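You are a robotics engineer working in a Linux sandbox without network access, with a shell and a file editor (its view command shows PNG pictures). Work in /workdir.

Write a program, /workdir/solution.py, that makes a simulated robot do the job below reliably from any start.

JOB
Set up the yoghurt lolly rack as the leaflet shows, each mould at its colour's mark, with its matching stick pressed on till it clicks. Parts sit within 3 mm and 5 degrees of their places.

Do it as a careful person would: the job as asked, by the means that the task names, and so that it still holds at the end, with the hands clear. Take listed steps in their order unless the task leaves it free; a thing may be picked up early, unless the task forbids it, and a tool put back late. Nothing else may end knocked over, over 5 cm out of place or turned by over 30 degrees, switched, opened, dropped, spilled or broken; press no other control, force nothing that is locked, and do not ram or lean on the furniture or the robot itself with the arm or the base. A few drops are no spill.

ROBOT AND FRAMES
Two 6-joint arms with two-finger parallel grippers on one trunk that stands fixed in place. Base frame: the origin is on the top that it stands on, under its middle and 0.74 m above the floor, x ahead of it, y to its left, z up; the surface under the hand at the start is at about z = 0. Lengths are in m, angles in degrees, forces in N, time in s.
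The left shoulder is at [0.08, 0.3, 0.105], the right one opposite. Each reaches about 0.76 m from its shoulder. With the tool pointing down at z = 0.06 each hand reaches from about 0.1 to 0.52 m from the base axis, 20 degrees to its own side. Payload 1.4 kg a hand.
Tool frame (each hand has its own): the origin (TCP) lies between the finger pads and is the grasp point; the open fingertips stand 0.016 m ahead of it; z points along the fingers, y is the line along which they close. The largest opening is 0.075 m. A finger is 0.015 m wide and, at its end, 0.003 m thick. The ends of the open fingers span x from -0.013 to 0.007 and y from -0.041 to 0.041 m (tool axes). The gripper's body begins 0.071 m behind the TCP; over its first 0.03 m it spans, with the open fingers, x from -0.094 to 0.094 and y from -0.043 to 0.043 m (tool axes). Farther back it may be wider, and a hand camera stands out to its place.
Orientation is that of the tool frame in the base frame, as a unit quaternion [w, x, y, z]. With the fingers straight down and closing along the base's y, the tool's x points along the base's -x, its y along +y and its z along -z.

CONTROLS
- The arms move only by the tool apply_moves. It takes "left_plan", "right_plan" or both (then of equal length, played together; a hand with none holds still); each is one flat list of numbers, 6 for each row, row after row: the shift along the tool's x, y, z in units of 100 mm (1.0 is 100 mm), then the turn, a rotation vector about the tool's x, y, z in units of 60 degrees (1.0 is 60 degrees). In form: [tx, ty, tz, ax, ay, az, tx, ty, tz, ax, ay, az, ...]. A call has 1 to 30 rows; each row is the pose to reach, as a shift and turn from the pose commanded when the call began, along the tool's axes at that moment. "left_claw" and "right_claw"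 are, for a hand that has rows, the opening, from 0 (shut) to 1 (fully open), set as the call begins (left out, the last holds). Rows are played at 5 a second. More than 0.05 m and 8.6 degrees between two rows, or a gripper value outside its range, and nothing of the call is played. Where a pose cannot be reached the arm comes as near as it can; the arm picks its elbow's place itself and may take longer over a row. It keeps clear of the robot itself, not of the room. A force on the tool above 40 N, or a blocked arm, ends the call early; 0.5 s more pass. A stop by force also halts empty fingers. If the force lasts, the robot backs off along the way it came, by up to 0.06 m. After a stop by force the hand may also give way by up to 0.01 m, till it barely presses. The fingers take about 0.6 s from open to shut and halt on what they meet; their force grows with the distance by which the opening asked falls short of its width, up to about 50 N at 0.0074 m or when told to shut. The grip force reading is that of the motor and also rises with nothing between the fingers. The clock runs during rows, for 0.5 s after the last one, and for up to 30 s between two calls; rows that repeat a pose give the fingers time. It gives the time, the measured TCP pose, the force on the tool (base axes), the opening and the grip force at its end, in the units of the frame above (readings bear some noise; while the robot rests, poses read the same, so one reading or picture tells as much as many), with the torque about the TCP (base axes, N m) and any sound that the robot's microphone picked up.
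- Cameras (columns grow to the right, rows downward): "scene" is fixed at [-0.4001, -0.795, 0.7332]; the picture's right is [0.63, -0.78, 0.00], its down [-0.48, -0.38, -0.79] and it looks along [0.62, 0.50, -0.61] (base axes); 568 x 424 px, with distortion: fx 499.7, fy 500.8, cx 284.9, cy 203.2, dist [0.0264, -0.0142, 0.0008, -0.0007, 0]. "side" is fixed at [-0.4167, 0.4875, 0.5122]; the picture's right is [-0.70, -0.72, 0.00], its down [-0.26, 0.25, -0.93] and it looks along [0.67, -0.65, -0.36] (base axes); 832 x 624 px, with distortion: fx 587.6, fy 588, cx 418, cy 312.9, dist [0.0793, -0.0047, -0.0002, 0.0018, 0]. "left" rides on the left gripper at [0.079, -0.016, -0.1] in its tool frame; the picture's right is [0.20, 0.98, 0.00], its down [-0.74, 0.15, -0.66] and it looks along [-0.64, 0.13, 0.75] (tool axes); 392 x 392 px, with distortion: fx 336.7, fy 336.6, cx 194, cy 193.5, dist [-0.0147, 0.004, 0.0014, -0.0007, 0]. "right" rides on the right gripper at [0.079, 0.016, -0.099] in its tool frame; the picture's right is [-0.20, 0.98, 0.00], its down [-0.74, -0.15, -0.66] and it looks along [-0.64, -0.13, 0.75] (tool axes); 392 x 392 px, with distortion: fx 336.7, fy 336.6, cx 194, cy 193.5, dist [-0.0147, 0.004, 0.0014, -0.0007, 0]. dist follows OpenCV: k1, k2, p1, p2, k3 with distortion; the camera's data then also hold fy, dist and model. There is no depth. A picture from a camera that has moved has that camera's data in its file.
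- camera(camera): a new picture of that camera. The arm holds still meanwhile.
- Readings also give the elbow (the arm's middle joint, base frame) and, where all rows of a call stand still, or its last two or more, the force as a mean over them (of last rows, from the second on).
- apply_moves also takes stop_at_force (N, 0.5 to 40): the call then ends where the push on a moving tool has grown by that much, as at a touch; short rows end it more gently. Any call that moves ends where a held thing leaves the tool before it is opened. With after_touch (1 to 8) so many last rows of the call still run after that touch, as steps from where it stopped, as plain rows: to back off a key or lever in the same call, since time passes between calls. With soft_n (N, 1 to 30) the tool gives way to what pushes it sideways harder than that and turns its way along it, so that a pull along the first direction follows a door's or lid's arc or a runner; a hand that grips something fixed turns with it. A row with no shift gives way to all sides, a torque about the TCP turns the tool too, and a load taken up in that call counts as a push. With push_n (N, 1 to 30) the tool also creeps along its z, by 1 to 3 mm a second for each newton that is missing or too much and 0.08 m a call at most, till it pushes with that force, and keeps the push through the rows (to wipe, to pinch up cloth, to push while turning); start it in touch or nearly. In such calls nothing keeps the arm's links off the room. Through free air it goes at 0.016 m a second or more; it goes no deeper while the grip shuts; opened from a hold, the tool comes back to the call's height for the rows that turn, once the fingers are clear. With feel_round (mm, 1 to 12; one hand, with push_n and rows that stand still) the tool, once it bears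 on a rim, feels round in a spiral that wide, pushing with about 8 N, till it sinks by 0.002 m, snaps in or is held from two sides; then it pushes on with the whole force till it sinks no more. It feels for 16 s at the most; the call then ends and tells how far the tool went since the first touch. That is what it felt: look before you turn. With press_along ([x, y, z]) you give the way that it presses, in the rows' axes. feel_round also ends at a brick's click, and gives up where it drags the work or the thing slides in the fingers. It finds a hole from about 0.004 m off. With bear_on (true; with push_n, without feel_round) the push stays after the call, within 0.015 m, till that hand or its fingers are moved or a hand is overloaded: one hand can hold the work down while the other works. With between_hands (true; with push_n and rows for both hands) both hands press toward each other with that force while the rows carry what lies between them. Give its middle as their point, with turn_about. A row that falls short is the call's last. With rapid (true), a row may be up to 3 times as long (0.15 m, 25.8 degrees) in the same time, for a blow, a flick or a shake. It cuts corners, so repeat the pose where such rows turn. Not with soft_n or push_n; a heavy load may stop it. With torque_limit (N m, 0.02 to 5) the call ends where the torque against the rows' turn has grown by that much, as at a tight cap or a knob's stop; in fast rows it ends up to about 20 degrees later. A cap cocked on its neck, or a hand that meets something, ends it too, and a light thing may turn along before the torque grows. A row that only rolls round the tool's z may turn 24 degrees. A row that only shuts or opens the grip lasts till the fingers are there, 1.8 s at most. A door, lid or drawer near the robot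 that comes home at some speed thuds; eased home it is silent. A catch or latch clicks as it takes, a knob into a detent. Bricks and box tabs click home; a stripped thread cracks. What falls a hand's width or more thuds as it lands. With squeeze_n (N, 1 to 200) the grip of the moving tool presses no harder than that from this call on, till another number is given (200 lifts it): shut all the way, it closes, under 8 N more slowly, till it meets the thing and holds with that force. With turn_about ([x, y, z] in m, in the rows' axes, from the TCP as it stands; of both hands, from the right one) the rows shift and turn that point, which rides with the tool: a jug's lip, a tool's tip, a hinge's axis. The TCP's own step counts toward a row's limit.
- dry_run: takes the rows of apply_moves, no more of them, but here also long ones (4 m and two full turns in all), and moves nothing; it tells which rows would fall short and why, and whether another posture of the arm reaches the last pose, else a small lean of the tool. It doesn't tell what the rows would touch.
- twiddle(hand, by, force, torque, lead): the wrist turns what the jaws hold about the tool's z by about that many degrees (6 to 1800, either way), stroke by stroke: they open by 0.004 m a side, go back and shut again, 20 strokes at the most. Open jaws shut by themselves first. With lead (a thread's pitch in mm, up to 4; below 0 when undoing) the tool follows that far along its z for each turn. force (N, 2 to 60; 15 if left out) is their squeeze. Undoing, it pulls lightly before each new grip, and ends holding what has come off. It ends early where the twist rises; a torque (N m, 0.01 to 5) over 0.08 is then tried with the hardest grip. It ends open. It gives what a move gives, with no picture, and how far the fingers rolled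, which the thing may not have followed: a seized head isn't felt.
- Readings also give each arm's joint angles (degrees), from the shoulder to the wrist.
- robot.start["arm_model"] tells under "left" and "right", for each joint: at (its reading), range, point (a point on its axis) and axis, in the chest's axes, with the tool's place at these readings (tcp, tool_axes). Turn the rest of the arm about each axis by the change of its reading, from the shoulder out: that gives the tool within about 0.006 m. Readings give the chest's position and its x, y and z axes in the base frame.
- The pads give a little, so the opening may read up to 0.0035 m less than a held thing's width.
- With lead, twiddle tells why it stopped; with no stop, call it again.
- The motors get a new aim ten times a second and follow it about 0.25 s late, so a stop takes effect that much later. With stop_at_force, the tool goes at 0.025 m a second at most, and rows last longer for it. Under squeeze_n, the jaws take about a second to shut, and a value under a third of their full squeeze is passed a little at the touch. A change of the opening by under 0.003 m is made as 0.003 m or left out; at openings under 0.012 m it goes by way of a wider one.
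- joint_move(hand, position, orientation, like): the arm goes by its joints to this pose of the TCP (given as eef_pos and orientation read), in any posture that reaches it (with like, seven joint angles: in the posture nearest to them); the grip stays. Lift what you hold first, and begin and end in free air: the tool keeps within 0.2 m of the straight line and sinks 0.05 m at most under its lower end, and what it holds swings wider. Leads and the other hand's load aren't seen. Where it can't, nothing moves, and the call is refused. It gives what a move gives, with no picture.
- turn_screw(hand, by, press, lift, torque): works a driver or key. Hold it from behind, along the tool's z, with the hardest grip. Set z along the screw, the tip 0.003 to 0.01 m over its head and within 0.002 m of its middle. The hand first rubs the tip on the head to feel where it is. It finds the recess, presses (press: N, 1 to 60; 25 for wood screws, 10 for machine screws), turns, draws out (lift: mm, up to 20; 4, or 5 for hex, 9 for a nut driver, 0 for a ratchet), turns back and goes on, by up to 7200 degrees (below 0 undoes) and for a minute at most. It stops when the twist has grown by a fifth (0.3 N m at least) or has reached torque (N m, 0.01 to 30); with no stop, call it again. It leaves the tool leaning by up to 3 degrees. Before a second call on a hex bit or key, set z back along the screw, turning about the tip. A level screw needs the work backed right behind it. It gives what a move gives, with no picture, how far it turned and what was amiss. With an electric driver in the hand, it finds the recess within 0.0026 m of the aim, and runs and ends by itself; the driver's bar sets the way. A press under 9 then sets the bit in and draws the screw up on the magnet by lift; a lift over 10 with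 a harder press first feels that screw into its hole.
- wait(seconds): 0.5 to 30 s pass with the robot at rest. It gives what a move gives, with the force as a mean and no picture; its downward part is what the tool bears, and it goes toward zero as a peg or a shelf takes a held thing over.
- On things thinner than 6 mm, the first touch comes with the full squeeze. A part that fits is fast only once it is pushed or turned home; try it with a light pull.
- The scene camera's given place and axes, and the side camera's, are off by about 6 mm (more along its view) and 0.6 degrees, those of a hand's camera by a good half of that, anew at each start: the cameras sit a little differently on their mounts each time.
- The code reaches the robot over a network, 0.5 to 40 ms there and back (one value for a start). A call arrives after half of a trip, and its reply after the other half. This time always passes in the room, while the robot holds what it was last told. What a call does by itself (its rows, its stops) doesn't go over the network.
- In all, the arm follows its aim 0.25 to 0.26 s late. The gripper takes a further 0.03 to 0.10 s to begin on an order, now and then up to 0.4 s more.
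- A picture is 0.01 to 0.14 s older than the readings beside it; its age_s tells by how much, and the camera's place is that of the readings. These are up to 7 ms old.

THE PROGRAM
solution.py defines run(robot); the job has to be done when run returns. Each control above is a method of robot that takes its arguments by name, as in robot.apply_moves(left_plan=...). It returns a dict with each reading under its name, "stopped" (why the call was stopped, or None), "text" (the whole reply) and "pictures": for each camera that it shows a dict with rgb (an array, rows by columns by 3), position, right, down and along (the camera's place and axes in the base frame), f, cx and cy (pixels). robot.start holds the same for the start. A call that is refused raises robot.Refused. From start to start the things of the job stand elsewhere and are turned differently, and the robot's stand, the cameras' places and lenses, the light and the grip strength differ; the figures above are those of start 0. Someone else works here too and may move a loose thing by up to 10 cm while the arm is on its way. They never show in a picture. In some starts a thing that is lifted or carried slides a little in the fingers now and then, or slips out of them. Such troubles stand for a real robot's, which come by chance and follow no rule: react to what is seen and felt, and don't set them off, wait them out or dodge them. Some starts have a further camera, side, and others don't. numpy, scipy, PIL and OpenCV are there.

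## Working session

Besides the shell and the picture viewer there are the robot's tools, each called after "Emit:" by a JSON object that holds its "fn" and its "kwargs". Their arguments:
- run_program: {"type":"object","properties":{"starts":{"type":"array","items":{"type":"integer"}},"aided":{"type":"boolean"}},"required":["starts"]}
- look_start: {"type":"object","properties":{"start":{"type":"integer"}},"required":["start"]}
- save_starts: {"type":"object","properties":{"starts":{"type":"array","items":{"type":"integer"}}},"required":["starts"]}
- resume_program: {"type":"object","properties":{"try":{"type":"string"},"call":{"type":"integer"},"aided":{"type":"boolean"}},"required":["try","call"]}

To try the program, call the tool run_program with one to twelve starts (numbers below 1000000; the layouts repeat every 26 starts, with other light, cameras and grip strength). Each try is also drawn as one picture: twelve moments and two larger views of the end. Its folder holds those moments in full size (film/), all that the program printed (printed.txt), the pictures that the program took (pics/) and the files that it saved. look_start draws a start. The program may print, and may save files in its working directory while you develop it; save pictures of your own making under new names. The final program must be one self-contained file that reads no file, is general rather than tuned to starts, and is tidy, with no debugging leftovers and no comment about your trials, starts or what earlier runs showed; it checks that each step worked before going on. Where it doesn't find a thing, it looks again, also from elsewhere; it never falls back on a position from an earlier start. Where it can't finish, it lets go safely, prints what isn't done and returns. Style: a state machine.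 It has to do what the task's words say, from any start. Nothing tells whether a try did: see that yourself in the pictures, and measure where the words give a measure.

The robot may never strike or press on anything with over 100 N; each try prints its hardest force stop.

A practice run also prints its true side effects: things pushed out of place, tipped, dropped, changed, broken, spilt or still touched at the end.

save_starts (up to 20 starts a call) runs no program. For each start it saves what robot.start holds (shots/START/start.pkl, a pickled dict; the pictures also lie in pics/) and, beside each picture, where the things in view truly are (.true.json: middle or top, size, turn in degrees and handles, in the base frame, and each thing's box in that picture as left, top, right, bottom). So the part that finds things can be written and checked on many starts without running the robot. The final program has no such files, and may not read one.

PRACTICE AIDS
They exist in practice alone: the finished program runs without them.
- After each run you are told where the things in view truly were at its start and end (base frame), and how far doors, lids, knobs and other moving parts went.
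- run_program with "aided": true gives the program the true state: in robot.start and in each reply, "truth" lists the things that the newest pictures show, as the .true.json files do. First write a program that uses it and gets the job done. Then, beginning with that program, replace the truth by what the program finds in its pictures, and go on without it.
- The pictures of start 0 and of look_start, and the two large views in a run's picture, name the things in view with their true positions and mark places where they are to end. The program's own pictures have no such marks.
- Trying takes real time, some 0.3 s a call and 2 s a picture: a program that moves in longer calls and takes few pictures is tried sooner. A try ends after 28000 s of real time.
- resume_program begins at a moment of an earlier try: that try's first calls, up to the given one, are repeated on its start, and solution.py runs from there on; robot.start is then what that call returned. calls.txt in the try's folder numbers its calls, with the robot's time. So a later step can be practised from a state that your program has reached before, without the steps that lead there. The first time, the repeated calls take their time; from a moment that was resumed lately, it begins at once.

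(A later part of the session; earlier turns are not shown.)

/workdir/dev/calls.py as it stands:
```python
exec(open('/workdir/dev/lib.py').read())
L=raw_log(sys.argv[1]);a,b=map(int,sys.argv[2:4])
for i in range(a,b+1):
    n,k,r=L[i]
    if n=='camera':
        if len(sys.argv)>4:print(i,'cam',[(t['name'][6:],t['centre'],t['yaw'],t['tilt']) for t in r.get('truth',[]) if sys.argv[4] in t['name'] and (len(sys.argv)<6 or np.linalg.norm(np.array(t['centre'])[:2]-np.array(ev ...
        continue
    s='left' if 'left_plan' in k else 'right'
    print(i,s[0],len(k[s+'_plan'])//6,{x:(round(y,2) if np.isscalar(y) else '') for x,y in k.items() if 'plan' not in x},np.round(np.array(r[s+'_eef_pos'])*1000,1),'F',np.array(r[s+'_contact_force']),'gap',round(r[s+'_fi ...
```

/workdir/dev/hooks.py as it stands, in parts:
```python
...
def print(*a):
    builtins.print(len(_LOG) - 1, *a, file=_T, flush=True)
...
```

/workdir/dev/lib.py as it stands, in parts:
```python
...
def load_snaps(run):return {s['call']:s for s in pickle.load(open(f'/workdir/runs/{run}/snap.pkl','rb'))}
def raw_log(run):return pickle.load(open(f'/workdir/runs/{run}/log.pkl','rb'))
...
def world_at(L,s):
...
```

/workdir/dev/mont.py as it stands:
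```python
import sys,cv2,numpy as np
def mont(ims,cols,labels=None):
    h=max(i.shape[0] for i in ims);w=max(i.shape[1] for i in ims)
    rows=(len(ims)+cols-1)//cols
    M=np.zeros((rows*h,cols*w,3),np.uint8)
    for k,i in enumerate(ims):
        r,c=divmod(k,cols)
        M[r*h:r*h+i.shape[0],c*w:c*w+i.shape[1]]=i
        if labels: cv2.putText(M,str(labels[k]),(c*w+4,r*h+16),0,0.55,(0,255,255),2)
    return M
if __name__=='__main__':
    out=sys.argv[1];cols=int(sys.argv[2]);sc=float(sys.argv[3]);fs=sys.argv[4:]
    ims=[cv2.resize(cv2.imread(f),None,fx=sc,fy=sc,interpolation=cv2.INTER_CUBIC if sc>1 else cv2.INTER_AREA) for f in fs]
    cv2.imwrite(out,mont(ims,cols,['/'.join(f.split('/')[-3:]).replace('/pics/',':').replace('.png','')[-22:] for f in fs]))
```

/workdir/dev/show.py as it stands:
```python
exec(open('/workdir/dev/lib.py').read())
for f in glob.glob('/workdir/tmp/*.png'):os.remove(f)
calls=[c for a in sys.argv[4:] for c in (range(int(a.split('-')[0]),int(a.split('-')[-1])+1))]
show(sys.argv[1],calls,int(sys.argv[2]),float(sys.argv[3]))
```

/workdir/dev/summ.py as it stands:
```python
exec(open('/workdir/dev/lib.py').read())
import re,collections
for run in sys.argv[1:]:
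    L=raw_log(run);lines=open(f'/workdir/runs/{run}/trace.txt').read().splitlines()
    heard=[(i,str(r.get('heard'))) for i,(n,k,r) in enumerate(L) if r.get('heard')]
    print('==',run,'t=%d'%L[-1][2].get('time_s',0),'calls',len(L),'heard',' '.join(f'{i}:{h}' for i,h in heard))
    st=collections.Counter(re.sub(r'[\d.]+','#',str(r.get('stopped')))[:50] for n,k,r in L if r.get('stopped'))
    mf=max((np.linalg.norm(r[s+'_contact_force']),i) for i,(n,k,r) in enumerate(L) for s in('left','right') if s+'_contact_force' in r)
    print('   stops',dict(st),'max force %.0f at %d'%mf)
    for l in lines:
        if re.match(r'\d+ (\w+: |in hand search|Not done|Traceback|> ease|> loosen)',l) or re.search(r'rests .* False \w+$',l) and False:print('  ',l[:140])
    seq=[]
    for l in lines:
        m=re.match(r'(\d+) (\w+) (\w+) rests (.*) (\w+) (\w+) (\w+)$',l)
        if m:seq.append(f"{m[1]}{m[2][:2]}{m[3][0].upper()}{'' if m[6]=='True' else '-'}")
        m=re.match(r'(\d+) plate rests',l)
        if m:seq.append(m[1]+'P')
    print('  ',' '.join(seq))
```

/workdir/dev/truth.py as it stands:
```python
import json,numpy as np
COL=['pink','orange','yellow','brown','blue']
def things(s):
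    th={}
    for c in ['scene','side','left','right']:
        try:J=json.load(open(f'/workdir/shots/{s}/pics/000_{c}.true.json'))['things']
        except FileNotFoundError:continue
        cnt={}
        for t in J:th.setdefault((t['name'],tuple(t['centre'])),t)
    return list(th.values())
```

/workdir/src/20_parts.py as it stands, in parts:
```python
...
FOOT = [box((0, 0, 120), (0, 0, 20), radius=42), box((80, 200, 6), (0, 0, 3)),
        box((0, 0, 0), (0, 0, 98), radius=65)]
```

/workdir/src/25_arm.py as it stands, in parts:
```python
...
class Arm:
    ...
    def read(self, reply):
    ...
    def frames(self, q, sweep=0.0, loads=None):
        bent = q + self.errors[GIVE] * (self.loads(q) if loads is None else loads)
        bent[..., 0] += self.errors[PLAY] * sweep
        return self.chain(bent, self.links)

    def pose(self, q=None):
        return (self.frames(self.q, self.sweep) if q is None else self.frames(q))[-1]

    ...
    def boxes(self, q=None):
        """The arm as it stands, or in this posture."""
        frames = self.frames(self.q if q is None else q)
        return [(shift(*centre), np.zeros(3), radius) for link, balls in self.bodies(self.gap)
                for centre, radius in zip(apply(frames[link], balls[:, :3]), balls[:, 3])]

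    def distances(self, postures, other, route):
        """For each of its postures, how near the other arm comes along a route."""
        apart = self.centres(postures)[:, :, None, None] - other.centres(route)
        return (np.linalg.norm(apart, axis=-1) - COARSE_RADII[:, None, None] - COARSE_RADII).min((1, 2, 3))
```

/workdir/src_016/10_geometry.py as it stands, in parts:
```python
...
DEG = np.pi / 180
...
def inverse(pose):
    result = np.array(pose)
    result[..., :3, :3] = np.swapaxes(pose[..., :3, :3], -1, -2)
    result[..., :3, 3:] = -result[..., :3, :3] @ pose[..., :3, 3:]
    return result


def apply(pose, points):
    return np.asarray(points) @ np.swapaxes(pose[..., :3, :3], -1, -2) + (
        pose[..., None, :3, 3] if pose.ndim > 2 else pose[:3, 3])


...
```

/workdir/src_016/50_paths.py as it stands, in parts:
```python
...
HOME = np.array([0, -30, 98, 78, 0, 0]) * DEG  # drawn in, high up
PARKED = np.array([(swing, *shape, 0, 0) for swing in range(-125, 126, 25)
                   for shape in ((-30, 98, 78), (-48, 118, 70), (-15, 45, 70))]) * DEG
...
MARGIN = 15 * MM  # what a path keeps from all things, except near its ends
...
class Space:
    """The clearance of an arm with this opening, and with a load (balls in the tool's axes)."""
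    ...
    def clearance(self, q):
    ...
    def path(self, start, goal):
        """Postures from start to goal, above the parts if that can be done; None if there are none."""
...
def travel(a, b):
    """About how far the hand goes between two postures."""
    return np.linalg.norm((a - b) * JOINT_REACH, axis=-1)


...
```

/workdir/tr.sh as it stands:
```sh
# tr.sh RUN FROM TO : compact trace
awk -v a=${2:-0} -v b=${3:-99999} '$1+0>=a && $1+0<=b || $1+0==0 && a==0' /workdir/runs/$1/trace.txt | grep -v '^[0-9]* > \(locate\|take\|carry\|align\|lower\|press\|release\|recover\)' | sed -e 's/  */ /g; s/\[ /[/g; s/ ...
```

Emit:
{"fn": "run_program", "kwargs": {"starts": [0,3,5,8,10,12,13,14,16,18,21,25], "aided": true}}

```text
start 0: the program ran to its end; ended at 762 s after 579 calls; force stops 0; side effects: none; picture: runs/018_start0/film.png
truly, at the start (base frame, m): rack base middle [0.29, -0.263, 0.033], turned -89.0 degrees; slotted plate middle [0.41, -0.217, 0.018], turned -90.0 degrees; lolly mould middle [0.257, 0.053, 0.043], turned -67.0 degrees; lolly mould middle [0.301, 0.147, 0.043], turned -140.0 degrees; lolly mould middle [0.183, -0.044, 0.043], turned -51.0 degrees; lolly mould middle [0.437, 0.005, 0.043], turned 173.0 degrees; lolly mould middle [0.43, 0.11, 0.043], turned -94.0 degrees; lolly stick middle [0.344, -0.507, 0.055], turned -88.0 degrees; lolly stick middle [0.075, -0.49, 0.018], turned 147.0 degrees; lolly stick middle [0.187, -0.693, 0.018], turned 67.0 degrees; lolly stick middle [0.177, -0.436, 0.018], turned -171.0 degrees; lolly stick middle [0.414, -0.505, 0.055], turned -88.0 degrees; plate rest middle [0.41, -0.217, 0.007], turned -90.0 degrees; leaflet middle [0.569, -0.316, 0.133], turned -91.0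 degrees; stick block middle [0.346, -0.552, 0.028], turned -88.0 degrees
truly, at the end (base frame, m): rack base middle [0.29, -0.263, 0.033], turned -89.0 degrees; slotted plate middle [0.291, -0.262, 0.054], turned -89.0 degrees; lolly mould middle [0.287, -0.134, 0.049], turned -89.0 degrees; lolly mould middle [0.288, -0.199, 0.049], turned -89.0 degrees; lolly mould middle [0.291, -0.262, 0.049], turned 91.0 degrees; lolly mould middle [0.292, -0.327, 0.049], turned 91.0 degrees; lolly mould middle [0.294, -0.39, 0.049], turned 92.0 degrees; lolly stick middle [0.287, -0.133, 0.084], turned 91.0 degrees; lolly stick middle [0.288, -0.199, 0.084], turned 91.0 degrees; lolly stick middle [0.291, -0.262, 0.084], turned 92.0 degrees; lolly stick middle [0.292, -0.326, 0.084], turned 92.0 degrees; lolly stick middle [0.294, -0.39, 0.084], turned -88.0 degrees; stick block middle [0.346, -0.552, 0.028], turned -88.0 degrees; plate rest middle [0.41, -0.217, 0.007], turned -90.0 degrees; leaflet middle [0.569, -0.316, 0.133], turned -91.0 degrees
fitted 11 calls 580 wall 1301 cpu 109

start 3: the program ran to its end; ended at 923 s after 666 calls; force stops 0; side effects: none; picture: runs/018_start3/film.png
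truly, at the start (base frame, m): rack base middle [0.335, -0.341, 0.033], turned 64.0 degrees; slotted plate middle [0.474, -0.119, 0.018], turned -46.0 degrees; lolly mould middle [0.097, -0.152, 0.043], turned -103.0 degrees; lolly mould middle [0.114, 0.001, 0.043], turned 82.0 degrees; lolly mould middle [0.298, -0.093, 0.043], turned -2.0 degrees; lolly mould middle [0.205, 0.053, 0.043], turned 74.0 degrees; lolly mould middle [0.287, 0.039, 0.043], turned 92.0 degrees; lolly stick middle [0.672, -0.324, 0.055], turned -63.0 degrees; lolly stick middle [0.461, -0.481, 0.018], turned -127.0 degrees; lolly stick middle [0.75, -0.423, 0.054], turned -143.0 degrees; lolly stick middle [0.583, -0.547, 0.018], turned -148.0 degrees; lolly stick middle [0.735, -0.292, 0.055], turned -63.0 degrees; plate rest middle [0.474, -0.119, 0.007], turned -46.0 degrees; stick block middle [0.693, -0.364, 0.028], turned -63.0 degrees; leaflet middle [0.592, 0.009, 0.133], turned -42.0 degrees
truly, at the end (base frame, m): rack base middle [0.335, -0.341, 0.033], turned 64.0 degrees; slotted plate middle [0.335, -0.342, 0.054], turned -116.0 degrees; lolly mould middle [0.389, -0.227, 0.049], turned -116.0 degrees; lolly mould middle [0.362, -0.284, 0.049], turned 64.0 degrees; lolly mould middle [0.334, -0.342, 0.049], turned 64.0 degrees; lolly mould middle [0.307, -0.399, 0.049], turned -116.0 degrees; lolly mould middle [0.279, -0.457, 0.049], turned -116.0 degrees; lolly stick middle [0.39, -0.226, 0.084], turned -116.0 degrees; lolly stick middle [0.363, -0.283, 0.084], turned 64.0 degrees; lolly stick middle [0.74, -0.513, 0.021], turned 100.0 degrees; lolly stick middle [0.307, -0.398, 0.084], turned -115.0 degrees; lolly stick middle [0.279, -0.458, 0.084], turned -116.0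 degrees; plate rest middle [0.471, -0.117, 0.007], turned -47.0 degrees
fitted 10 calls 667 wall 1546 cpu 135

start 5: the program ran to its end; ended at 650 s after 471 calls; force stops 0; side effects: none; picture: runs/018_start5/film.png
truly, at the start (base frame, m): rack base middle [0.259, -0.223, 0.033], turned -87.0 degrees; slotted plate middle [0.389, -0.197, 0.018], turned -82.0 degrees; lolly mould middle [0.288, 0.184, 0.043], turned -86.0 degrees; lolly mould middle [0.236, 0.13, 0.043], turned -93.0 degrees; lolly mould middle [0.069, -0.111, 0.043], turned -56.0 degrees; lolly mould middle [0.167, -0.066, 0.043], turned -100.0 degrees; lolly mould middle [0.366, 0.035, 0.043], turned -6.0 degrees; lolly stick middle [0.317, -0.517, 0.055], turned -95.0 degrees; lolly stick middle [0.131, -0.491, 0.018], turned -78.0 degrees; lolly stick middle [0.31, -0.606, 0.055], turned -95.0 degrees; lolly stick middle [0.102, -0.598, 0.018], turned 109.0 degrees; lolly stick middle [0.387, -0.523, 0.055], turned -95.0 degrees; plate rest middle [0.389, -0.197, 0.007], turned -82.0 degrees; leaflet middle [0.58, -0.318, 0.133], turned -90.0 degrees; stick block middle [0.314, -0.561, 0.028], turned -95.0 degrees
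truly, at the end (base frame, m): rack base middle [0.259, -0.223, 0.033], turned -87.0 degrees; slotted plate middle [0.259, -0.222, 0.054], turned -87.0 degrees; lolly mould middle [0.253, -0.094, 0.049], turned -87.0 degrees; lolly mould middle [0.255, -0.159, 0.049], turned -87.0 degrees; lolly mould middle [0.26, -0.222, 0.049], turned -87.0 degrees; lolly mould middle [0.262, -0.286, 0.049], turned -87.0 degrees; lolly mould middle [0.265, -0.35, 0.049], turned -87.0 degrees; lolly stick middle [0.253, -0.093, 0.084], turned 93.0 degrees; lolly stick middle [0.255, -0.16, 0.084], turned 93.0 degrees; lolly stick middle [0.26, -0.222, 0.084], turned -87.0 degrees; lolly stick middle [0.262, -0.286, 0.084], turned 94.0 degrees; lolly stick middle [0.265, -0.35, 0.084], turned -87.0 degrees; stick block middle [0.314, -0.561, 0.028], turned -95.0 degrees; plate rest middle [0.389, -0.197, 0.007], turned -82.0 degrees; leaflet middle [0.58, -0.318, 0.133], turned -90.0 degrees
fitted 11 calls 472 wall 1068 cpu 72

start 8: the program ran to its end; ended at 1073 s after 730 calls; force stops 0; side effects: none; picture: runs/018_start8/film.png
truly, at the start (base frame, m): rack base middle [0.216, -0.191, 0.033], turned -88.0 degrees; slotted plate middle [0.341, -0.158, 0.018], turned -92.0 degrees; lolly mould middle [0.274, 0.272, 0.043], turned -65.0 degrees; lolly mould middle [0.325, 0.076, 0.043], turned 39.0 degrees; lolly mould middle [0.142, 0.067, 0.043], turned -151.0 degrees; lolly mould middle [0.214, 0.075, 0.043], turned 106.0 degrees; lolly mould middle [0.445, 0.141, 0.043], turned -57.0 degrees; lolly stick middle [0.363, -0.487, 0.055], turned -96.0 degrees; lolly stick middle [0.116, -0.406, 0.021], turned 101.0 degrees; lolly stick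 middle [0.128, -0.68, 0.018], turned -176.0 degrees; lolly stick middle [-0.02, -0.412, 0.018], turned 48.0 degrees; lolly stick middle [0.445, -0.461, 0.054], turned 163.0 degrees; leaflet middle [0.507, -0.193, 0.133], turned -87.0 degrees; plate rest middle [0.341, -0.158, 0.007], turned -92.0 degrees; stick block middle [0.358, -0.532, 0.028], turned -96.0 degrees
truly, at the end (base frame, m): rack base middle [0.216, -0.191, 0.033], turned -88.0 degrees; slotted plate middle [0.217, -0.191, 0.054], turned -88.0 degrees; lolly mould middle [0.212, -0.063, 0.049], turned -88.0 degrees; lolly mould middle [0.215, -0.127, 0.049], turned 91.0 degrees; lolly mould middle [0.217, -0.191, 0.049], turned -89.0 degrees; lolly mould middle [0.219, -0.256, 0.049], turned 92.0 degrees; lolly mould middle [0.221, -0.318, 0.049], turned -88.0 degrees; lolly stick middle [0.212, -0.063, 0.084], turned 92.0 degrees; lolly stick middle [0.215, -0.128, 0.084], turned -89.0 degrees; lolly stick middle [0.217, -0.191, 0.084], turned -90.0 degrees; lolly stick middle [0.219, -0.256, 0.084], turned 93.0 degrees; lolly stick middle [0.221, -0.318, 0.084], turned -88.0 degrees; stick block middle [0.358, -0.532, 0.028], turned -96.0 degrees; plate rest middle [0.341, -0.158, 0.007], turned -92.0 degrees; leaflet middle [0.507, -0.193, 0.133], turned -87.0 degrees
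fitted 11 calls 731 wall 1743 cpu 144

start 10: the program ran to its end; ended at 1374 s after 992 calls; force stops 0; side effects: none; picture: runs/018_start10/film.png
truly, at the start (base frame, m): rack base middle [0.196, -0.186, 0.033], turned -90.0 degrees; slotted plate middle [0.329, -0.052, 0.018], turned -89.0 degrees; lolly mould middle [0.157, 0.173, 0.012], turned 51.0 degrees; lolly mould middle [0.47, 0.177, 0.043], turned 178.0 degrees; lolly mould middle [0.101, 0.006, 0.043], turned -110.0 degrees; lolly mould middle [0.159, 0.083, 0.043], turned 41.0 degrees; lolly mould middle [0.42, 0.037, 0.043], turned 121.0 degrees; lolly stick middle [0.328, -0.343, 0.014], turned -47.0 degrees; lolly stick middle [0.22, -0.425, 0.055], turned -90.0 degrees; lolly stick middle [0.338, -0.655, 0.021], turned 175.0 degrees; lolly stick middle [0.107, -0.473, 0.018], turned 48.0 degrees; lolly stick middle [0.453, -0.402, 0.018], turned 97.0 degrees; stick block middle [0.29, -0.47, 0.028], turned -90.0 degrees; leaflet middle [0.571, -0.137, 0.133], turned -94.0 degrees; plate rest middle [0.329, -0.052, 0.007], turned -89.0 degrees
truly, at the end (base frame, m): rack base middle [0.196, -0.186, 0.033], turned -90.0 degrees; slotted plate middle [0.196, -0.186, 0.054], turned -90.0 degrees; lolly mould middle [0.196, -0.058, 0.049], turned -90.0 degrees; lolly mould middle [0.197, -0.121, 0.049], turned 90.0 degrees; lolly mould middle [0.196, -0.186, 0.049], turned -90.0 degrees; lolly mould middle [0.195, -0.25, 0.049], turned 90.0 degrees; lolly mould middle [0.196, -0.314, 0.049], turned 90.0 degrees; lolly stick middle [0.196, -0.059, 0.084], turned 90.0 degrees; lolly stick middle [0.197, -0.121, 0.084], turned 89.0 degrees; lolly stick middle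 [0.195, -0.186, 0.084], turned -90.0 degrees; lolly stick middle [0.195, -0.251, 0.084], turned -91.0 degrees; lolly stick middle [0.196, -0.314, 0.084], turned -90.0 degrees; stick block middle [0.29, -0.47, 0.028], turned -90.0 degrees; plate rest middle [0.329, -0.052, 0.007], turned -89.0 degrees; leaflet middle [0.571, -0.137, 0.133], turned -94.0 degrees
fitted 11 calls 988 wall 2277 cpu 183

start 12: the program ran to its end; ended at 1097 s after 730 calls; force stops 0; side effects: none; picture: runs/018_start12/film.png
truly, at the start (base frame, m): rack base middle [0.22, -0.217, 0.033], turned 98.0 degrees; slotted plate middle [0.365, -0.193, 0.018], turned -96.0 degrees; lolly mould middle [0.135, 0.153, 0.043], turned -8.0 degrees; lolly mould middle [0.367, 0.112, 0.043], turned -96.0 degrees; lolly mould middle [0.167, 0.028, 0.043], turned -20.0 degrees; lolly mould middle [0.236, 0.089, 0.043], turned -94.0 degrees; lolly mould middle [0.368, 0.037, 0.043], turned 92.0 degrees; lolly stick middle [0.343, -0.544, 0.055], turned -80.0 degrees; lolly stick middle [0.104, -0.491, 0.018], turned 27.0 degrees; lolly stick middle [0.335, -0.675, 0.054], turned 56.0 degrees; lolly stick middle [0.05, -0.617, 0.018], turned -104.0 degrees; lolly stick middle [0.508, -0.582, 0.014], turned -79.0 degrees; leaflet middle [0.555, -0.27, 0.133], turned -91.0 degrees; plate rest middle [0.365, -0.193, 0.007], turned -96.0 degrees; stick block middle [0.351, -0.589, 0.028], turned -80.0 degrees
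truly, at the end (base frame, m): rack base middle [0.22, -0.217, 0.033], turned 98.0 degrees; slotted plate middle [0.22, -0.217, 0.054], turned -82.0 degrees; lolly mould middle [0.202, -0.09, 0.049], turned -82.0 degrees; lolly mould middle [0.211, -0.154, 0.049], turned -82.0 degrees; lolly mould middle [0.22, -0.216, 0.049], turned -82.0 degrees; lolly mould middle [0.23, -0.281, 0.049], turned -82.0 degrees; lolly mould middle [0.239, -0.344, 0.049], turned -82.0 degrees; lolly stick middle [0.202, -0.09, 0.084], turned 99.0 degrees; lolly stick middle [0.211, -0.153, 0.084], turned 98.0 degrees; lolly stick middle [0.22, -0.216, 0.084], turned 98.0 degrees; lolly stick middle [0.23, -0.281, 0.084], turned -81.0 degrees; lolly stick middle [0.239, -0.344, 0.085], turned -82.0 degrees; stick block middle [0.351, -0.589, 0.028], turned -80.0 degrees; plate rest middle [0.366, -0.191, 0.007], turned -96.0 degrees; leaflet middle [0.555, -0.27, 0.133], turned -91.0 degrees
fitted 11 calls 731 wall 1639 cpu 155

start 13: the program ran to its end; ended at 862 s after 606 calls; force stops 0; side effects: none; picture: runs/018_start13/film.png
truly, at the start (base frame, m): rack base middle [0.381, -0.207, 0.033], turned -46.0 degrees; slotted plate middle [0.49, -0.131, 0.018], turned -45.0 degrees; lolly mould middle [0.017, -0.172, 0.043], turned 0.0 degrees; lolly mould middle [0.114, 0.163, 0.043], turned -51.0 degrees; lolly mould middle [0.108, -0.067, 0.043], turned 6.0 degrees; lolly mould middle [0.212, -0.02, 0.043], turned -168.0 degrees; lolly mould middle [0.257, 0.025, 0.043], turned -66.0 degrees; lolly stick middle [0.576, -0.378, 0.055], turned -45.0 degrees; lolly stick middle [0.351, -0.424, 0.018], turned -116.0 degrees; lolly stick middle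 [0.667, -0.465, 0.054], turned -157.0 degrees; lolly stick middle [0.578, -0.542, 0.018], turned -103.0 degrees; lolly stick middle [0.722, -0.272, 0.018], turned -136.0 degrees; leaflet middle [0.564, 0.029, 0.133], turned -43.0 degrees; stick block middle [0.608, -0.41, 0.028], turned -45.0 degrees
truly, at the end (base frame, m): rack base middle [0.381, -0.207, 0.033], turned -46.0 degrees; slotted plate middle [0.382, -0.207, 0.054], turned -46.0 degrees; lolly mould middle [0.293, -0.116, 0.049], turned -46.0 degrees; lolly mould middle [0.336, -0.161, 0.049], turned 134.0 degrees; lolly mould middle [0.382, -0.207, 0.049], turned -46.0 degrees; lolly mould middle [0.426, -0.253, 0.049], turned 134.0 degrees; lolly mould middle [0.471, -0.299, 0.049], turned -46.0 degrees; lolly stick middle [0.293, -0.116, 0.084], turned -46.0 degrees; lolly stick middle [0.337, -0.162, 0.084], turned 134.0 degrees; lolly stick middle [0.382, -0.207, 0.084], turned 134.0 degrees; lolly stick middle [0.427, -0.253, 0.084], turned 134.0 degrees; lolly stick middle [0.471, -0.299, 0.084], turned 135.0 degrees; plate rest middle [0.49, -0.131, 0.007], turned -45.0 degrees; stick block middle [0.608, -0.41, 0.028], turned -45.0 degrees; leaflet middle [0.564, 0.029, 0.133], turned -43.0 degrees
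fitted 11 calls 607 wall 1444 cpu 128

start 14: the program ran to its end; ended at 684 s after 456 calls; force stops 0; side effects: none; picture: runs/018_start14/film.png
truly, at the start (base frame, m): rack base middle [0.227, -0.182, 0.033], turned -94.0 degrees; slotted plate middle [0.345, -0.2, 0.018], turned -90.0 degrees; lolly mould middle [0.128, 0.181, 0.043], turned 62.0 degrees; lolly mould middle [0.278, 0.209, 0.043], turned 21.0 degrees; lolly mould middle [0.11, -0.018, 0.043], turned 49.0 degrees; lolly mould middle [0.257, 0.102, 0.043], turned -114.0 degrees; lolly mould middle [0.339, 0.111, 0.043], turned -91.0 degrees; lolly stick middle [0.24, -0.475, 0.055], turned -90.0 degrees; lolly stick middle [-0.023, -0.453, 0.018], turned -176.0 degrees; lolly stick middle [0.364, -0.678, 0.018], turned 165.0 degrees; lolly stick middle [0.091, -0.62, 0.018], turned -1.0 degrees; lolly stick middle [0.307, -0.435, 0.053], turned 143.0 degrees; plate rest middle [0.345, -0.2, 0.007], turned -90.0 degrees; leaflet middle [0.521, -0.167, 0.133], turned -94.0 degrees; stick block middle [0.24, -0.52, 0.028], turned -90.0 degrees
truly, at the end (base frame, m): rack base middle [0.227, -0.182, 0.033], turned -94.0 degrees; slotted plate middle [0.227, -0.182, 0.054], turned -94.0 degrees; lolly mould middle [0.236, -0.054, 0.049], turned 86.0 degrees; lolly mould middle [0.232, -0.119, 0.049], turned -94.0 degrees; lolly mould middle [0.227, -0.182, 0.049], turned 85.0 degrees; lolly mould middle [0.223, -0.247, 0.049], turned -94.0 degrees; lolly mould middle [0.616, -0.633, 0.012], turned -118.0 degrees; lolly stick middle [0.236, -0.053, 0.084], turned 86.0 degrees; lolly stick middle [0.232, -0.119, 0.085], turned -94.0 degrees; lolly stick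 middle [0.227, -0.183, 0.084], turned 85.0 degrees; lolly stick middle [0.223, -0.246, 0.084], turned 87.0 degrees; lolly stick middle [0.307, -0.435, 0.053], turned 143.0 degrees; stick block middle [0.24, -0.52, 0.028], turned -90.0 degrees; plate rest middle [0.345, -0.2, 0.007], turned -90.0 degrees; leaflet middle [0.521, -0.167, 0.133], turned -94.0 degrees
fitted 9 calls 457 wall 1088 cpu 92

start 16: the program ran to its end; ended at 757 s after 536 calls; force stops 0; side effects: none; picture: runs/018_start16/film.png
truly, at the start (base frame, m): rack base middle [0.22, 0.3, 0.033], turned -90.0 degrees; slotted plate middle [0.332, 0.305, 0.018], turned -90.0 degrees; lolly mould middle [0.133, 0.618, 0.043], turned -14.0 degrees; lolly mould middle [0.427, 0.545, 0.043], turned 85.0 degrees; lolly mould middle [-0.029, 0.508, 0.043], turned -50.0 degrees; lolly mould middle [0.276, 0.559, 0.043], turned 147.0 degrees; lolly mould middle [0.342, 0.648, 0.043], turned -34.0 degrees; lolly stick middle [0.204, 0.045, 0.055], turned -102.0 degrees; lolly stick middle [0.095, 0.033, 0.053], turned 98.0 degrees; lolly stick middle [0.31, -0.177, 0.018], turned -140.0 degrees; lolly stick middle [0.147, -0.187, 0.018], turned 171.0 degrees; lolly stick middle [0.392, -0.042, 0.021], turned -107.0 degrees; leaflet middle [0.5, 0.206, 0.133], turned -91.0 degrees; plate rest middle [0.332, 0.305, 0.007], turned -90.0 degrees; stick block middle [0.194, 0.001, 0.028], turned -102.0 degrees
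truly, at the end (base frame, m): rack base middle [0.22, 0.3, 0.033], turned -90.0 degrees; slotted plate middle [0.221, 0.299, 0.054], turned -90.0 degrees; lolly mould middle [0.221, 0.427, 0.049], turned 90.0 degrees; lolly mould middle [0.221, 0.363, 0.049], turned 90.0 degrees; lolly mould middle [0.22, 0.299, 0.049], turned -90.0 degrees; lolly mould middle [0.22, 0.235, 0.049], turned 90.0 degrees; lolly mould middle [0.221, 0.171, 0.049], turned -91.0 degrees; lolly stick middle [0.221, 0.428, 0.084], turned -90.0 degrees; lolly stick middle [0.221, 0.363, 0.084], turned -91.0 degrees; lolly stick middle [0.22, 0.299, 0.084], turned 90.0 degrees; lolly stick middle [0.22, 0.235, 0.084], turned 90.0 degrees; lolly stick middle [0.221, 0.171, 0.084], turned 90.0 degrees; plate rest middle [0.332, 0.305, 0.007], turned -90.0 degrees; leaflet middle [0.5, 0.206, 0.133], turned -91.0 degrees; stick block middle [0.194, 0.001, 0.028], turned -102.0 degrees
fitted 11 calls 537 wall 1302 cpu 104

start 18: the program ran to its end; ended at 626 s after 454 calls; force stops 0; side effects: none; picture: runs/018_start18/film.png
truly, at the start (base frame, m): rack base middle [0.229, 0.153, 0.033], turned -99.0 degrees; slotted plate middle [0.372, 0.165, 0.018], turned -87.0 degrees; lolly mould middle [0.148, 0.501, 0.043], turned 137.0 degrees; lolly mould middle [0.294, 0.601, 0.043], turned -57.0 degrees; lolly mould middle [0.145, 0.382, 0.043], turned 175.0 degrees; lolly mould middle [0.291, 0.441, 0.043], turned 123.0 degrees; lolly mould middle [0.44, 0.49, 0.043], turned 11.0 degrees; lolly stick middle [0.272, -0.106, 0.055], turned -87.0 degrees; lolly stick middle [0.203, -0.11, 0.055], turned -87.0 degrees; lolly stick middle [0.405, -0.297, 0.018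], turned 62.0 degrees; lolly stick middle [0.144, -0.211, 0.014], turned 12.0 degrees; lolly stick middle [0.517, -0.11, 0.018], turned 10.0 degrees; plate rest middle [0.372, 0.165, 0.007], turned -87.0 degrees; leaflet middle [0.57, 0.17, 0.133], turned -88.0 degrees; stick block middle [0.275, -0.151, 0.028], turned -87.0 degrees
truly, at the end (base frame, m): rack base middle [0.229, 0.153, 0.033], turned -99.0 degrees; slotted plate middle [0.229, 0.152, 0.054], turned -99.0 degrees; lolly mould middle [0.248, 0.278, 0.049], turned 81.0 degrees; lolly mould middle [0.239, 0.215, 0.049], turned -99.0 degrees; lolly mould middle [0.228, 0.153, 0.049], turned 81.0 degrees; lolly mould middle [0.219, 0.089, 0.049], turned 81.0 degrees; lolly mould middle [0.208, 0.027, 0.049], turned -99.0 degrees; lolly stick middle [0.248, 0.279, 0.084], turned -99.0 degrees; lolly stick middle [0.238, 0.215, 0.085], turned -99.0 degrees; lolly stick middle [0.228, 0.153, 0.085], turned 81.0 degrees; lolly stick middle [0.219, 0.089, 0.084], turned -98.0 degrees; lolly stick middle [0.208, 0.026, 0.084], turned 82.0 degrees; stick block middle [0.275, -0.151, 0.028], turned -87.0 degrees; plate rest middle [0.372, 0.165, 0.007], turned -87.0 degrees; leaflet middle [0.57, 0.17, 0.133], turned -88.0 degrees
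fitted 11 calls 455 wall 1052 cpu 69

start 21: the program ran to its end; ended at 341 s after 187 calls; force stops 0; side effects: none; picture: runs/018_start21/film.png
truly, at the start (base frame, m): rack base middle [0.204, -0.043, 0.033], turned 80.0 degrees; slotted plate middle [0.355, -0.005, 0.018], turned -88.0 degrees; lolly mould middle [0.168, 0.336, 0.043], turned -70.0 degrees; lolly mould middle [0.33, 0.372, 0.043], turned 168.0 degrees; lolly mould middle [0.08, 0.143, 0.043], turned 140.0 degrees; lolly mould middle [0.155, 0.244, 0.043], turned 69.0 degrees; lolly mould middle [0.236, 0.344, 0.043], turned -98.0 degrees; lolly stick middle [0.24, -0.325, 0.055], turned -90.0 degrees; lolly stick middle [0.14, -0.342, 0.054], turned -97.0 degrees; lolly stick middle [0.318, -0.503, 0.018], turned -79.0 degrees; lolly stick middle [0.122, -0.519, 0.018], turned -93.0 degrees; lolly stick middle [0.476, -0.288, 0.018], turned 95.0 degrees; stick block middle [0.24, -0.37, 0.028], turned -90.0 degrees; leaflet middle [0.521, 0.041, 0.133], turned -93.0 degrees; plate rest middle [0.355, -0.005, 0.007], turned -88.0 degrees
truly, at the end (base frame, m): rack base middle [0.204, -0.043, 0.033], turned 80.0 degrees; slotted plate middle [0.204, -0.043, 0.054], turned -100.0 degrees; lolly mould middle [0.32, 0.24, 0.043], turned -84.0 degrees; lolly mould middle [0.33, 0.372, 0.043], turned 168.0 degrees; lolly mould middle [0.08, 0.143, 0.043], turned 140.0 degrees; lolly mould middle [0.193, -0.107, 0.049], turned 80.0 degrees; lolly mould middle [0.236, 0.344, 0.043], turned -98.0 degrees; lolly stick middle [0.24, -0.325, 0.055], turned -90.0 degrees; lolly stick middle [0.14, -0.342, 0.054], turned -97.0 degrees; lolly stick middle [0.318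, -0.503, 0.018], turned -79.0 degrees; lolly stick middle [0.122, -0.519, 0.018], turned -93.0 degrees; lolly stick middle [0.476, -0.288, 0.018], turned 95.0 degrees; plate rest middle [0.355, -0.005, 0.007], turned -88.0 degrees; leaflet middle [0.521, 0.041, 0.133], turned -93.0 degrees; stick block middle [0.24, -0.37, 0.028], turned -90.0 degrees
fitted 2 calls 188 wall 513 cpu 83

start 25: the program ran to its end; ended at 869 s after 613 calls; force stops 0; side effects: none; picture: runs/018_start25/film.png
truly, at the start (base frame, m): rack base middle [0.297, -0.127, 0.033], turned -45.0 degrees; slotted plate middle [0.363, -0.041, 0.018], turned -43.0 degrees; lolly mould middle [0.075, 0.099, 0.043], turned -171.0 degrees; lolly mould middle [0.128, 0.214, 0.043], turned -51.0 degrees; lolly mould middle [0.018, -0.138, 0.012], turned 54.0 degrees; lolly mould middle [0.095, 0.005, 0.043], turned -137.0 degrees; lolly mould middle [0.185, 0.175, 0.043], turned 90.0 degrees; lolly stick middle [0.472, -0.286, 0.054], turned 128.0 degrees; lolly stick middle [0.225, -0.359, 0.018], turned 28.0 degrees; lolly stick middle [0.569, -0.371, 0.055], turned -45.0 degrees; lolly stick middle [0.413, -0.492, 0.018], turned -168.0 degrees; lolly stick middle [0.59, -0.209, 0.018], turned -166.0 degrees; stick block middle [0.537, -0.339, 0.028], turned -45.0 degrees; plate rest middle [0.363, -0.041, 0.007], turned -43.0 degrees; leaflet middle [0.519, 0.095, 0.133], turned -45.0 degrees
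truly, at the end (base frame, m): rack base middle [0.297, -0.127, 0.033], turned -45.0 degrees; slotted plate middle [0.298, -0.127, 0.054], turned -45.0 degrees; lolly mould middle [0.208, -0.037, 0.049], turned 135.0 degrees; lolly mould middle [0.252, -0.082, 0.049], turned -45.0 degrees; lolly mould middle [0.297, -0.127, 0.049], turned -45.0 degrees; lolly mould middle [0.343, -0.173, 0.049], turned 135.0 degrees; lolly mould middle [0.388, -0.218, 0.049], turned -45.0 degrees; lolly stick middle [0.208, -0.037, 0.084], turned 135.0 degrees; lolly stick middle [0.253, -0.082, 0.084], turned 135.0 degrees; lolly stick middle [0.298, -0.127, 0.084], turned -45.0 degrees; lolly stick middle [0.343, -0.173, 0.084], turned 135.0 degrees; lolly stick middle [0.389, -0.218, 0.084], turned 135.0 degrees; stick block middle [0.537, -0.339, 0.028], turned -45.0 degrees; plate rest middle [0.363, -0.041, 0.007], turned -43.0 degrees; leaflet middle [0.519, 0.095, 0.133], turned -45.0 degrees
fitted 11 calls 614 wall 1417 cpu 125
```

```bash
cd /workdir && cp -r src src_018 && python dev/summ.py $(for s in 0 3 5 8 10 12 13 14 16 18 21 25; do echo 018_start$s; done) | grep -v "stops {}" | sed 's/stopped in row # (\(left\|right\) hand): the force on the too\?/F/g' | awk '{k=$0; sub(/^ *[0-9]+ /,"",k); if(k==p){n++} else {if(n)print "     (+"n")"; n=0; print}; p=k}' | cut -c1-230
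```

```text
== 018_start0 t=762 calls 580 heard 326:snap 395:snap 464:snap 530:snap 567:snap
   stops {'F': 1} max force 31 at 506
   520 > loosen pink stick r 693.5
   82P 118piM 156orM 190yeM 225brM 260blM 291orS- 332orS 363yeS- 401yeS 430brS- 470brS 512piS- 536piS 573blS
== 018_start3 t=923 calls 667 heard 381:snap 514:snap 614:snap 652:snap
   stops {'F': 5, 'stopped in row # (right hand): the held thing left': 1} max force 16 at 512
   196 > ease brown mould r None
     (+3)
   426 take: the right arm was stopped: stopped in row 6 (right hand): the held thing left the tool; the commanded pose is now the measured one
   530 take: the jaws missed the yellow stick
   537 locate: no way to move the yellow stick
   553 in hand search blue stick False
   553 carry: the blue stick does not show in the hand
   557 in hand search blue stick False
   557 carry: the blue stick does not show in the hand
   560 in hand search blue stick False
   560 carry: the blue stick does not show in the hand
   563 in hand search blue stick False
   563 carry: the blue stick does not show in the hand
   566 in hand search blue stick False
   566 carry: the blue stick does not show in the hand
   569 in hand search blue stick False
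   569 carry: the blue stick does not show in the hand
   620 locate: no way to move the yellow stick
     (+2)
   666 Not done: yellow stick
   61P 94piM 128orM 162yeM 245brM- 279brM 314blM 347orS- 387orS 416brS- 474brS- 520piS 620blS 658brS
== 018_start5 t=649 calls 472 heard 283:snap 351:snap 390:snap 426:snap 461:snap
   stops {'F': 3} max force 14 at 461
   69P 102piM 139orM 175yeM 209brM 245blM 289orS 318brS- 357brS 396piS 432yeS 467blS
== 018_start8 t=1073 calls 731 heard 425:snap 517:snap 590:snap 628:snap 718:snap
   stops {'F': 6, 'F': 3, 'stopped in row # (right hand): the held thing left': 1, 'stopped in row # (left hand): the held thing left ': 1} max force 10 at 425
   117 > ease pink mould l None
     (+2)
   223 > ease yellow mould r None
     (+3)
   448 carry: the right arm was stopped: stopped in row 18 (right hand): the held thing left the tool; the commanded pose is now the measured o
   476 take: the yellow stick does not show in the other hand
   665 take: the left arm was stopped: stopped in row 18 (left hand): the held thing left the tool; the commanded pose is now the measured one
   87P 154piM 191orM 272yeM 307brM 337blM- 376blM 431orS 523yeS 596brS 634piS 724blS
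== 018_start10 t=1374 calls 988 heard 554:snap 574:thud 644:snap 820:snap 877:thud 922:snap 975:snap
   stops {'F': 11, 'F': 5, 'stopped in row # (right hand): the held thing left': 1, 'stopped in row # (left hand): the held thing left ': 1} max force 25 at 642
   60 > ease plate r None
     (+4)
   102 ease: the plate does not go onto its posts
   126 > ease plate r None
     (+2)
   174 take: the hand met something on its way to the pink mould
   227 > ease pink mould l None
   272 > ease orange mould l None
     (+4)
   490 > ease blue mould r None
   574 carry: the right arm was stopped: stopped in row 5 (right hand): the held thing left the tool; the commanded pose is now the measured on
   682 align: row 1 steps farther than a row can; nothing moved
     (+4)
   809 > loosen brown stick r 1101.3
   877 carry: the left arm was stopped: stopped in row 3 (left hand): the held thing left the tool; the commanded pose is now the measured one
   888 reach: the blue stick is not where it was
   163P 243piM 323orM- 361orM 395yeM 427brM 460blM- 506blM 560piS 648yeS 798brS- 826brS 861blS- 928orS 981blS
== 018_start12 t=1096 calls 731 heard 373:thud 461:snap 533:snap 569:snap 608:snap 719:snap
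   stops {'F': 2, 'stopped in row # (left hand): the held thing left ': 1} max force 10 at 608
   187 align: the brown mould did not go in
   341 reach: the orange stick is not where it was
   373 carry: the left arm was stopped: stopped in row 8 (left hand): the held thing left the tool; the commanded pose is now the measured one
   393 take: the hand met something on its way to the orange stick
     (+4)
   61P 99piM 135orM 168yeM 208brM- 240brM- 274brM- 305blM 336brM 467brS 500blS- 539blS 575piS 614yeS 725orS
== 018_start13 t=861 calls 607 heard 353:snap 418:snap 486:snap 525:snap 594:snap
   stops {'stopped in row # (right hand): the held thing left': 1} max force 11 at 594
   193 take: the right arm was stopped: stopped in row 4 (right hand): the held thing left the tool; the commanded pose is now the measured one
   71P 107piM 146orM 183yeM 247brM 297blM 320orS- 359orS 387brS- 424brS 453blS- 492blS 531piS 600yeS
== 018_start14 t=683 calls 457 heard 233:thud, thud 294:snap 337:snap 406:snap 445:snap
   stops {'stopped in row # (right hand): the held thing left': 1} max force 14 at 406
   95 > ease pink mould l None
   233 carry: the right arm was stopped: stopped in row 6 (right hand): the held thing left the tool; the commanded pose is now the measured on
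   240 locate: no way to move the blue mould
     (+3)
   456 Not done: blue mould, blue stick
   67P 111piM 147orM 185yeM 220brM 300orS 343yeS 412brS 451piS
== 018_start16 t=757 calls 537 heard 325:snap 396:snap 451:snap 488:snap 526:snap
   stops {'F': 4} max force 9 at 445
   182 > ease yellow mould l None
     (+1)
   280 reach: the yellow stick is not where it was
   85P 117piM 153orM 207yeM 242brM 274blM 331yeS 364brS- 402brS 457blS 494piS 532orS
== 018_start18 t=625 calls 455 heard 279:snap 319:snap 370:snap 409:snap 442:snap
   stops {'F': 1} max force 12 at 370
   67P 103piM 135orM 170yeM 201brM 234blM 285yeS 325brS 376blS 415piS 448orS
== 018_start21 t=0 calls 188 heard 
   135 locate: no way for the right arm
     (+46)
   173 reach: no way for the right arm
     (+3)
   179 finish: no way for the right arm
     (+4)
   187 Not done: pink mould, orange mould, yellow mould, blue mould, pink stick, orange stick, yellow stick, brown stick, blue stick
   98P 135piM- 172brM
== 018_start25 t=869 calls 614 heard 386:snap 455:snap 523:snap 562:snap 601:snap
   stops {'F': 3} max force 10 at 455
   77 reach: no way for the left arm
     (+2)
   121 reach: no way for the right arm
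   234 reach: no way for the left arm
   247 take: the hand met something on its way to the yellow mould
   253 reach: no way for the left arm
   75P 117piM 160orM 194brM 228blM 310yeM- 348yeM 392orS 422brS- 461brS 490blS- 529blS 568piS 607yeS
```

```bash
cd /workdir && sh tr.sh 018_start21 95 190 | awk '{k=$0; sub(/^ *[0-9]+ /,"",k); if(!s[k]++)print}' | head -30; python dev/calls.py 018_start21 118 134 mould '(0.22,0.08)' | cut -c1-150;  python dev/show.py 018_start21 4 0.8 100-140
```

```text
98 plate rests [0.2 0 0.1 -0.2 -0.1 0.4] False True False
98 plan 3.9 right [-3 0 72.] [0.9 0 -0.5] 26 skew 0 [0.31 0.23 0.]
99 > reach pinkM r 207.4
111 pinkM taken [0 0 -0.1 -0.1 -0.2 -0.] gap 25.9 True
114 first look [-0.3 -5.9 0 0.3 -0.6 0.1] (np.int64(144), np.float64(0.79))
114 plan 3.9 right [-3 1 72.] [0.8 0 -0.6] 26 skew 0 [0.31 0.23 0.]
133 followed pinkM [0.1 1.5 -2.5 5.8 -3.2 -1.1] 0.55 0.99
135 pinkM rests [0.1 1.5 -2.5 5.7 -3.3 -1.] False False False
135 plan 0.6 left [1 0 83.] [-0.1 0 -1.] 27 skew 0 [0.22 0.08 0.01]
135 locate: no way for the right arm
136 plan 0.6 left [1 0 83.] [-0.1 0 -1.] 27 skew 0 [0.21 0.02 0.01]
136 plan 0.6 left [1 0 83.] [-0.2 0 -1.] 27 skew 0 [0.2 -0.04 0.01]
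136 plan 2.1 right [-4 0 82.] [0.6 0 -0.8] 27 skew 0 [0.19 -0.11 0.01]
136 > reach brownM r 260.6
147 brownM taken [-0.2 -0.2 0 0.5 0 1.3] gap 25.9 True
150 first look [1.1 0.3 -1 -0.7 -0.2 -2.] (np.int64(143), np.float64(0.99))
150 plan 2.0 right [-4 0 81.] [0.6 0 -0.8] 27 skew 0 [0.19 -0.11 0.01]
167 brownM down [-0.1 -0.6 0.2 4 -0.9 0.7]
172 brownM rests [0.6 0.4 -0.4 -0.2 0 -0.2] False True False
172 plan 1.0 left [-1 0 73.] [0.3 0 -1.] 26 skew 0 [0.18 -0.17 0.01]
172 plan 0.6 left [0 0 83.] [0 0 -1.] 27 skew 0 [0.22 0.08 0.01]
172 plan 4.0 right [0 7 -22.] [0 -1 -0.2] 12 skew 0 True
172 > reach brownS r
173 reach: no way for the right arm
173 plan 4.0 right [0 7 -24.] [0 -1 0.] 12 skew 0 True
173 > reach brownS r 324.2
174 plan 4.0 right [0 7 -26.] [0 -1 0.3] 12 skew 0 True
174 > reach brownS r 325.7
175 plan 4.0 right [0 6 -28.] [0 -0.8 0.6] 12 skew 0 True
175 > reach brownS r 327.3
118 r 4 {} [315.8 231.9 138. ] F [1.1 0.9 0. ] gap 26.3  
119 cam []
120 r 2 {} [316.4 233.8 143.9] F [-0.9 -2.3 -1. ] gap 26.3  
121 r 2 {} [315.3 232.3 139.4] F [1.7 2.6 0.3] gap 26.3  
122 r 2 {} [315.7 233.  142.5] F [-1.  -0.5 -0.2] gap 26.3  
123 r 2 {} [315.7 233.  142.3] F [0.  0.1 0.1] gap 26.3  
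124 r 7 {'stop_at_force': 10} [315.6 233.4  98. ] F [-0.6  0.3 -0.3] gap 26.3  
125 cam []
126 r 2 {} [315.6 235.1  98.8] F [0.5 2.1 0.4] gap 26.3  
127 r 2 {} [315.2 233.6  96.6] F [1.  1.9 1. ] gap 26.3  
128 r 2 {} [315.3 234.7  99.3] F [-0.5 -0.7 -0.9] gap 26.3  
129 r 2 {} [316.  234.3  98.8] F [ 0.5 -0.4  0. ] gap 26.3  
130 r 6 {'stop_at_force': 10} [315.5 239.   89.2] F [0.2 0.1 2.5] gap 26.3  
131 r 2 {'squeeze_n': 200, 'right_claw': 0.44} [314.2 236.1  83. ] F [-0.9 -1.3 -0.3] gap 33.1  
132 r 5 {} [320.2 212.   97.6] F [1.3 0.8 0.3] gap 33.1  
133 cam []
134 r 6 {} [319.7 208.2 187.5] F [-0.4 -1.  -0.9] gap 33.1  
```

View /workdir/tmp/a.png

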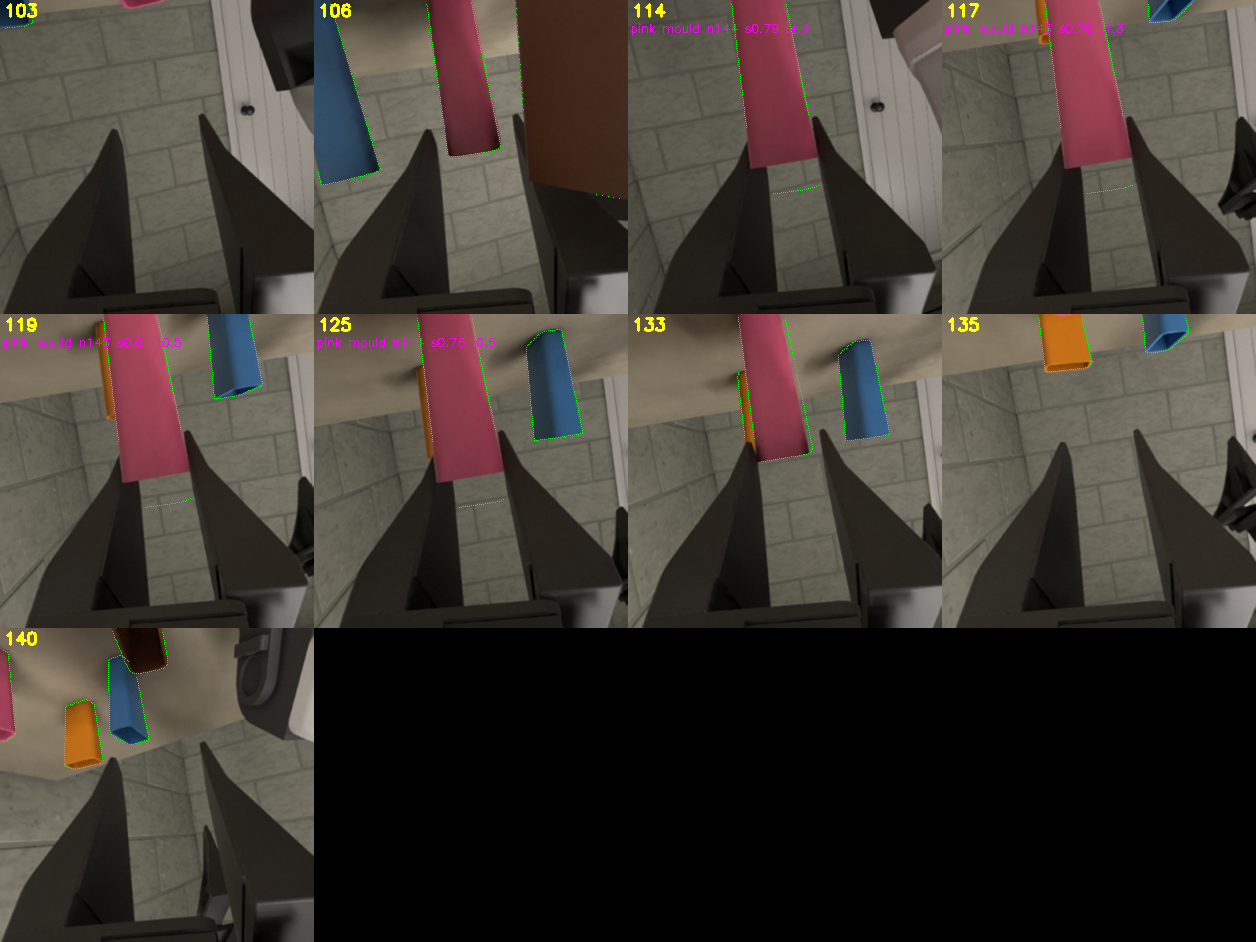

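```bash
cd /workdir && cat >> dev/lib.py <<'E'
def rebuild(run,call):
    "world at the last snapshot before this call, with the arms as at this call"
    L=raw_log(run);S=load_snaps(run);c=max(k for k in S if k<=call);w,v=world_at(L,S[c])
    for i in range(1,call+1):
        n,k,r=L[i]
        for a in w.arms:
            if n=='apply_moves' and a.side+'_plan' in k:a.read(r)
    return w
def limiting(sp,q):
    fr=sp.arm.frames(q);out=[]
    for j,(link,b) in enumerate(sp.bodies):
        d=sp.boxes.distances(apply(fr[link],b[:,:3]))-b[:,3]
        if link<=1:d[-len(FOOT):]=1
        i,k=np.unravel_index(d.argmin(),d.shape);out.append((round(d.min()*1000),'body',j,'ball',int(k),'box',int(i),inverse(sp.boxes.backs[i])[:3,3].round(2)))
    return min(out,key=lambda o:o[0])
E
cat > dev/p1.py <<'E'
exec(open('/workdir/dev/lib.py').read())
for call in(135,172):
    w=rebuild('018_start21',call);l,r=w.arms;print('L',(l.q/DEG).round(),'R',(r.q/DEG).round(),l.pose()[:3,3],r.pose()[:3,3])
    al=Space(w,r,r.gap,alone=True);sp=Space(w,r,r.gap);print('room alone',al.clearance(r.q[None]),limiting(al,r.q),'with',sp.clearance(r.q[None]),limiting(sp,r.q))
    post=PARKED[sp.clearance(PARKED)>MARGIN];aim=np.r_[-25*DEG,HOME[1:]];g=post[travel(post,aim).argmin()];print((g/DEG).round())
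    t=time.time();route=al.path(r.q,g);print('alone',route and (np.array(route)/DEG).round(),time.time()-t)
    spl=Space(w,l,l.gap);print('left room',spl.clearance(l.q[None]),limiting(spl,l.q))
E
python dev/p1.py
```

```text
L [ 76. -48. 118.  70.   1.   1.] R [ 55.  38.  54.  41. -36. -29.] [0.09  0.442 0.202] [0.313 0.206 0.178]
room alone [0.017] (17, 'body', 0, 'ball', 0, 'box', 32, array([ 0.13, -0.34,  0.07])) with [0.017] (17, 'body', 0, 'ball', 0, 'box', 32, array([ 0.13, -0.34,  0.07]))
[-75. -30.  98.  78.   0.   0.]
alone None 0.10579943656921387
left room [0.03] (41, 'body', 0, 'ball', 0, 'box', 25, array([0.14, 0.25, 0.06]))
L [ 25. -48. 118.  70.  -0.   0.] R [ 42. -30. 113.  66. -24. -32.] [0.189 0.364 0.203] [ 0.183 -0.127  0.2  ]
room alone [0.014] (14, 'body', 0, 'ball', 0, 'box', 32, array([ 0.13, -0.34,  0.07])) with [0.014] (14, 'body', 0, 'ball', 0, 'box', 32, array([ 0.13, -0.34,  0.07]))
[-100.  -30.   98.   78.    0.    0.]
alone None 0.04225420951843262
left room [0.03] (46, 'body', 4, 'ball', 0, 'box', 148, array([0.06, 0.3 , 0.1 ]))
```

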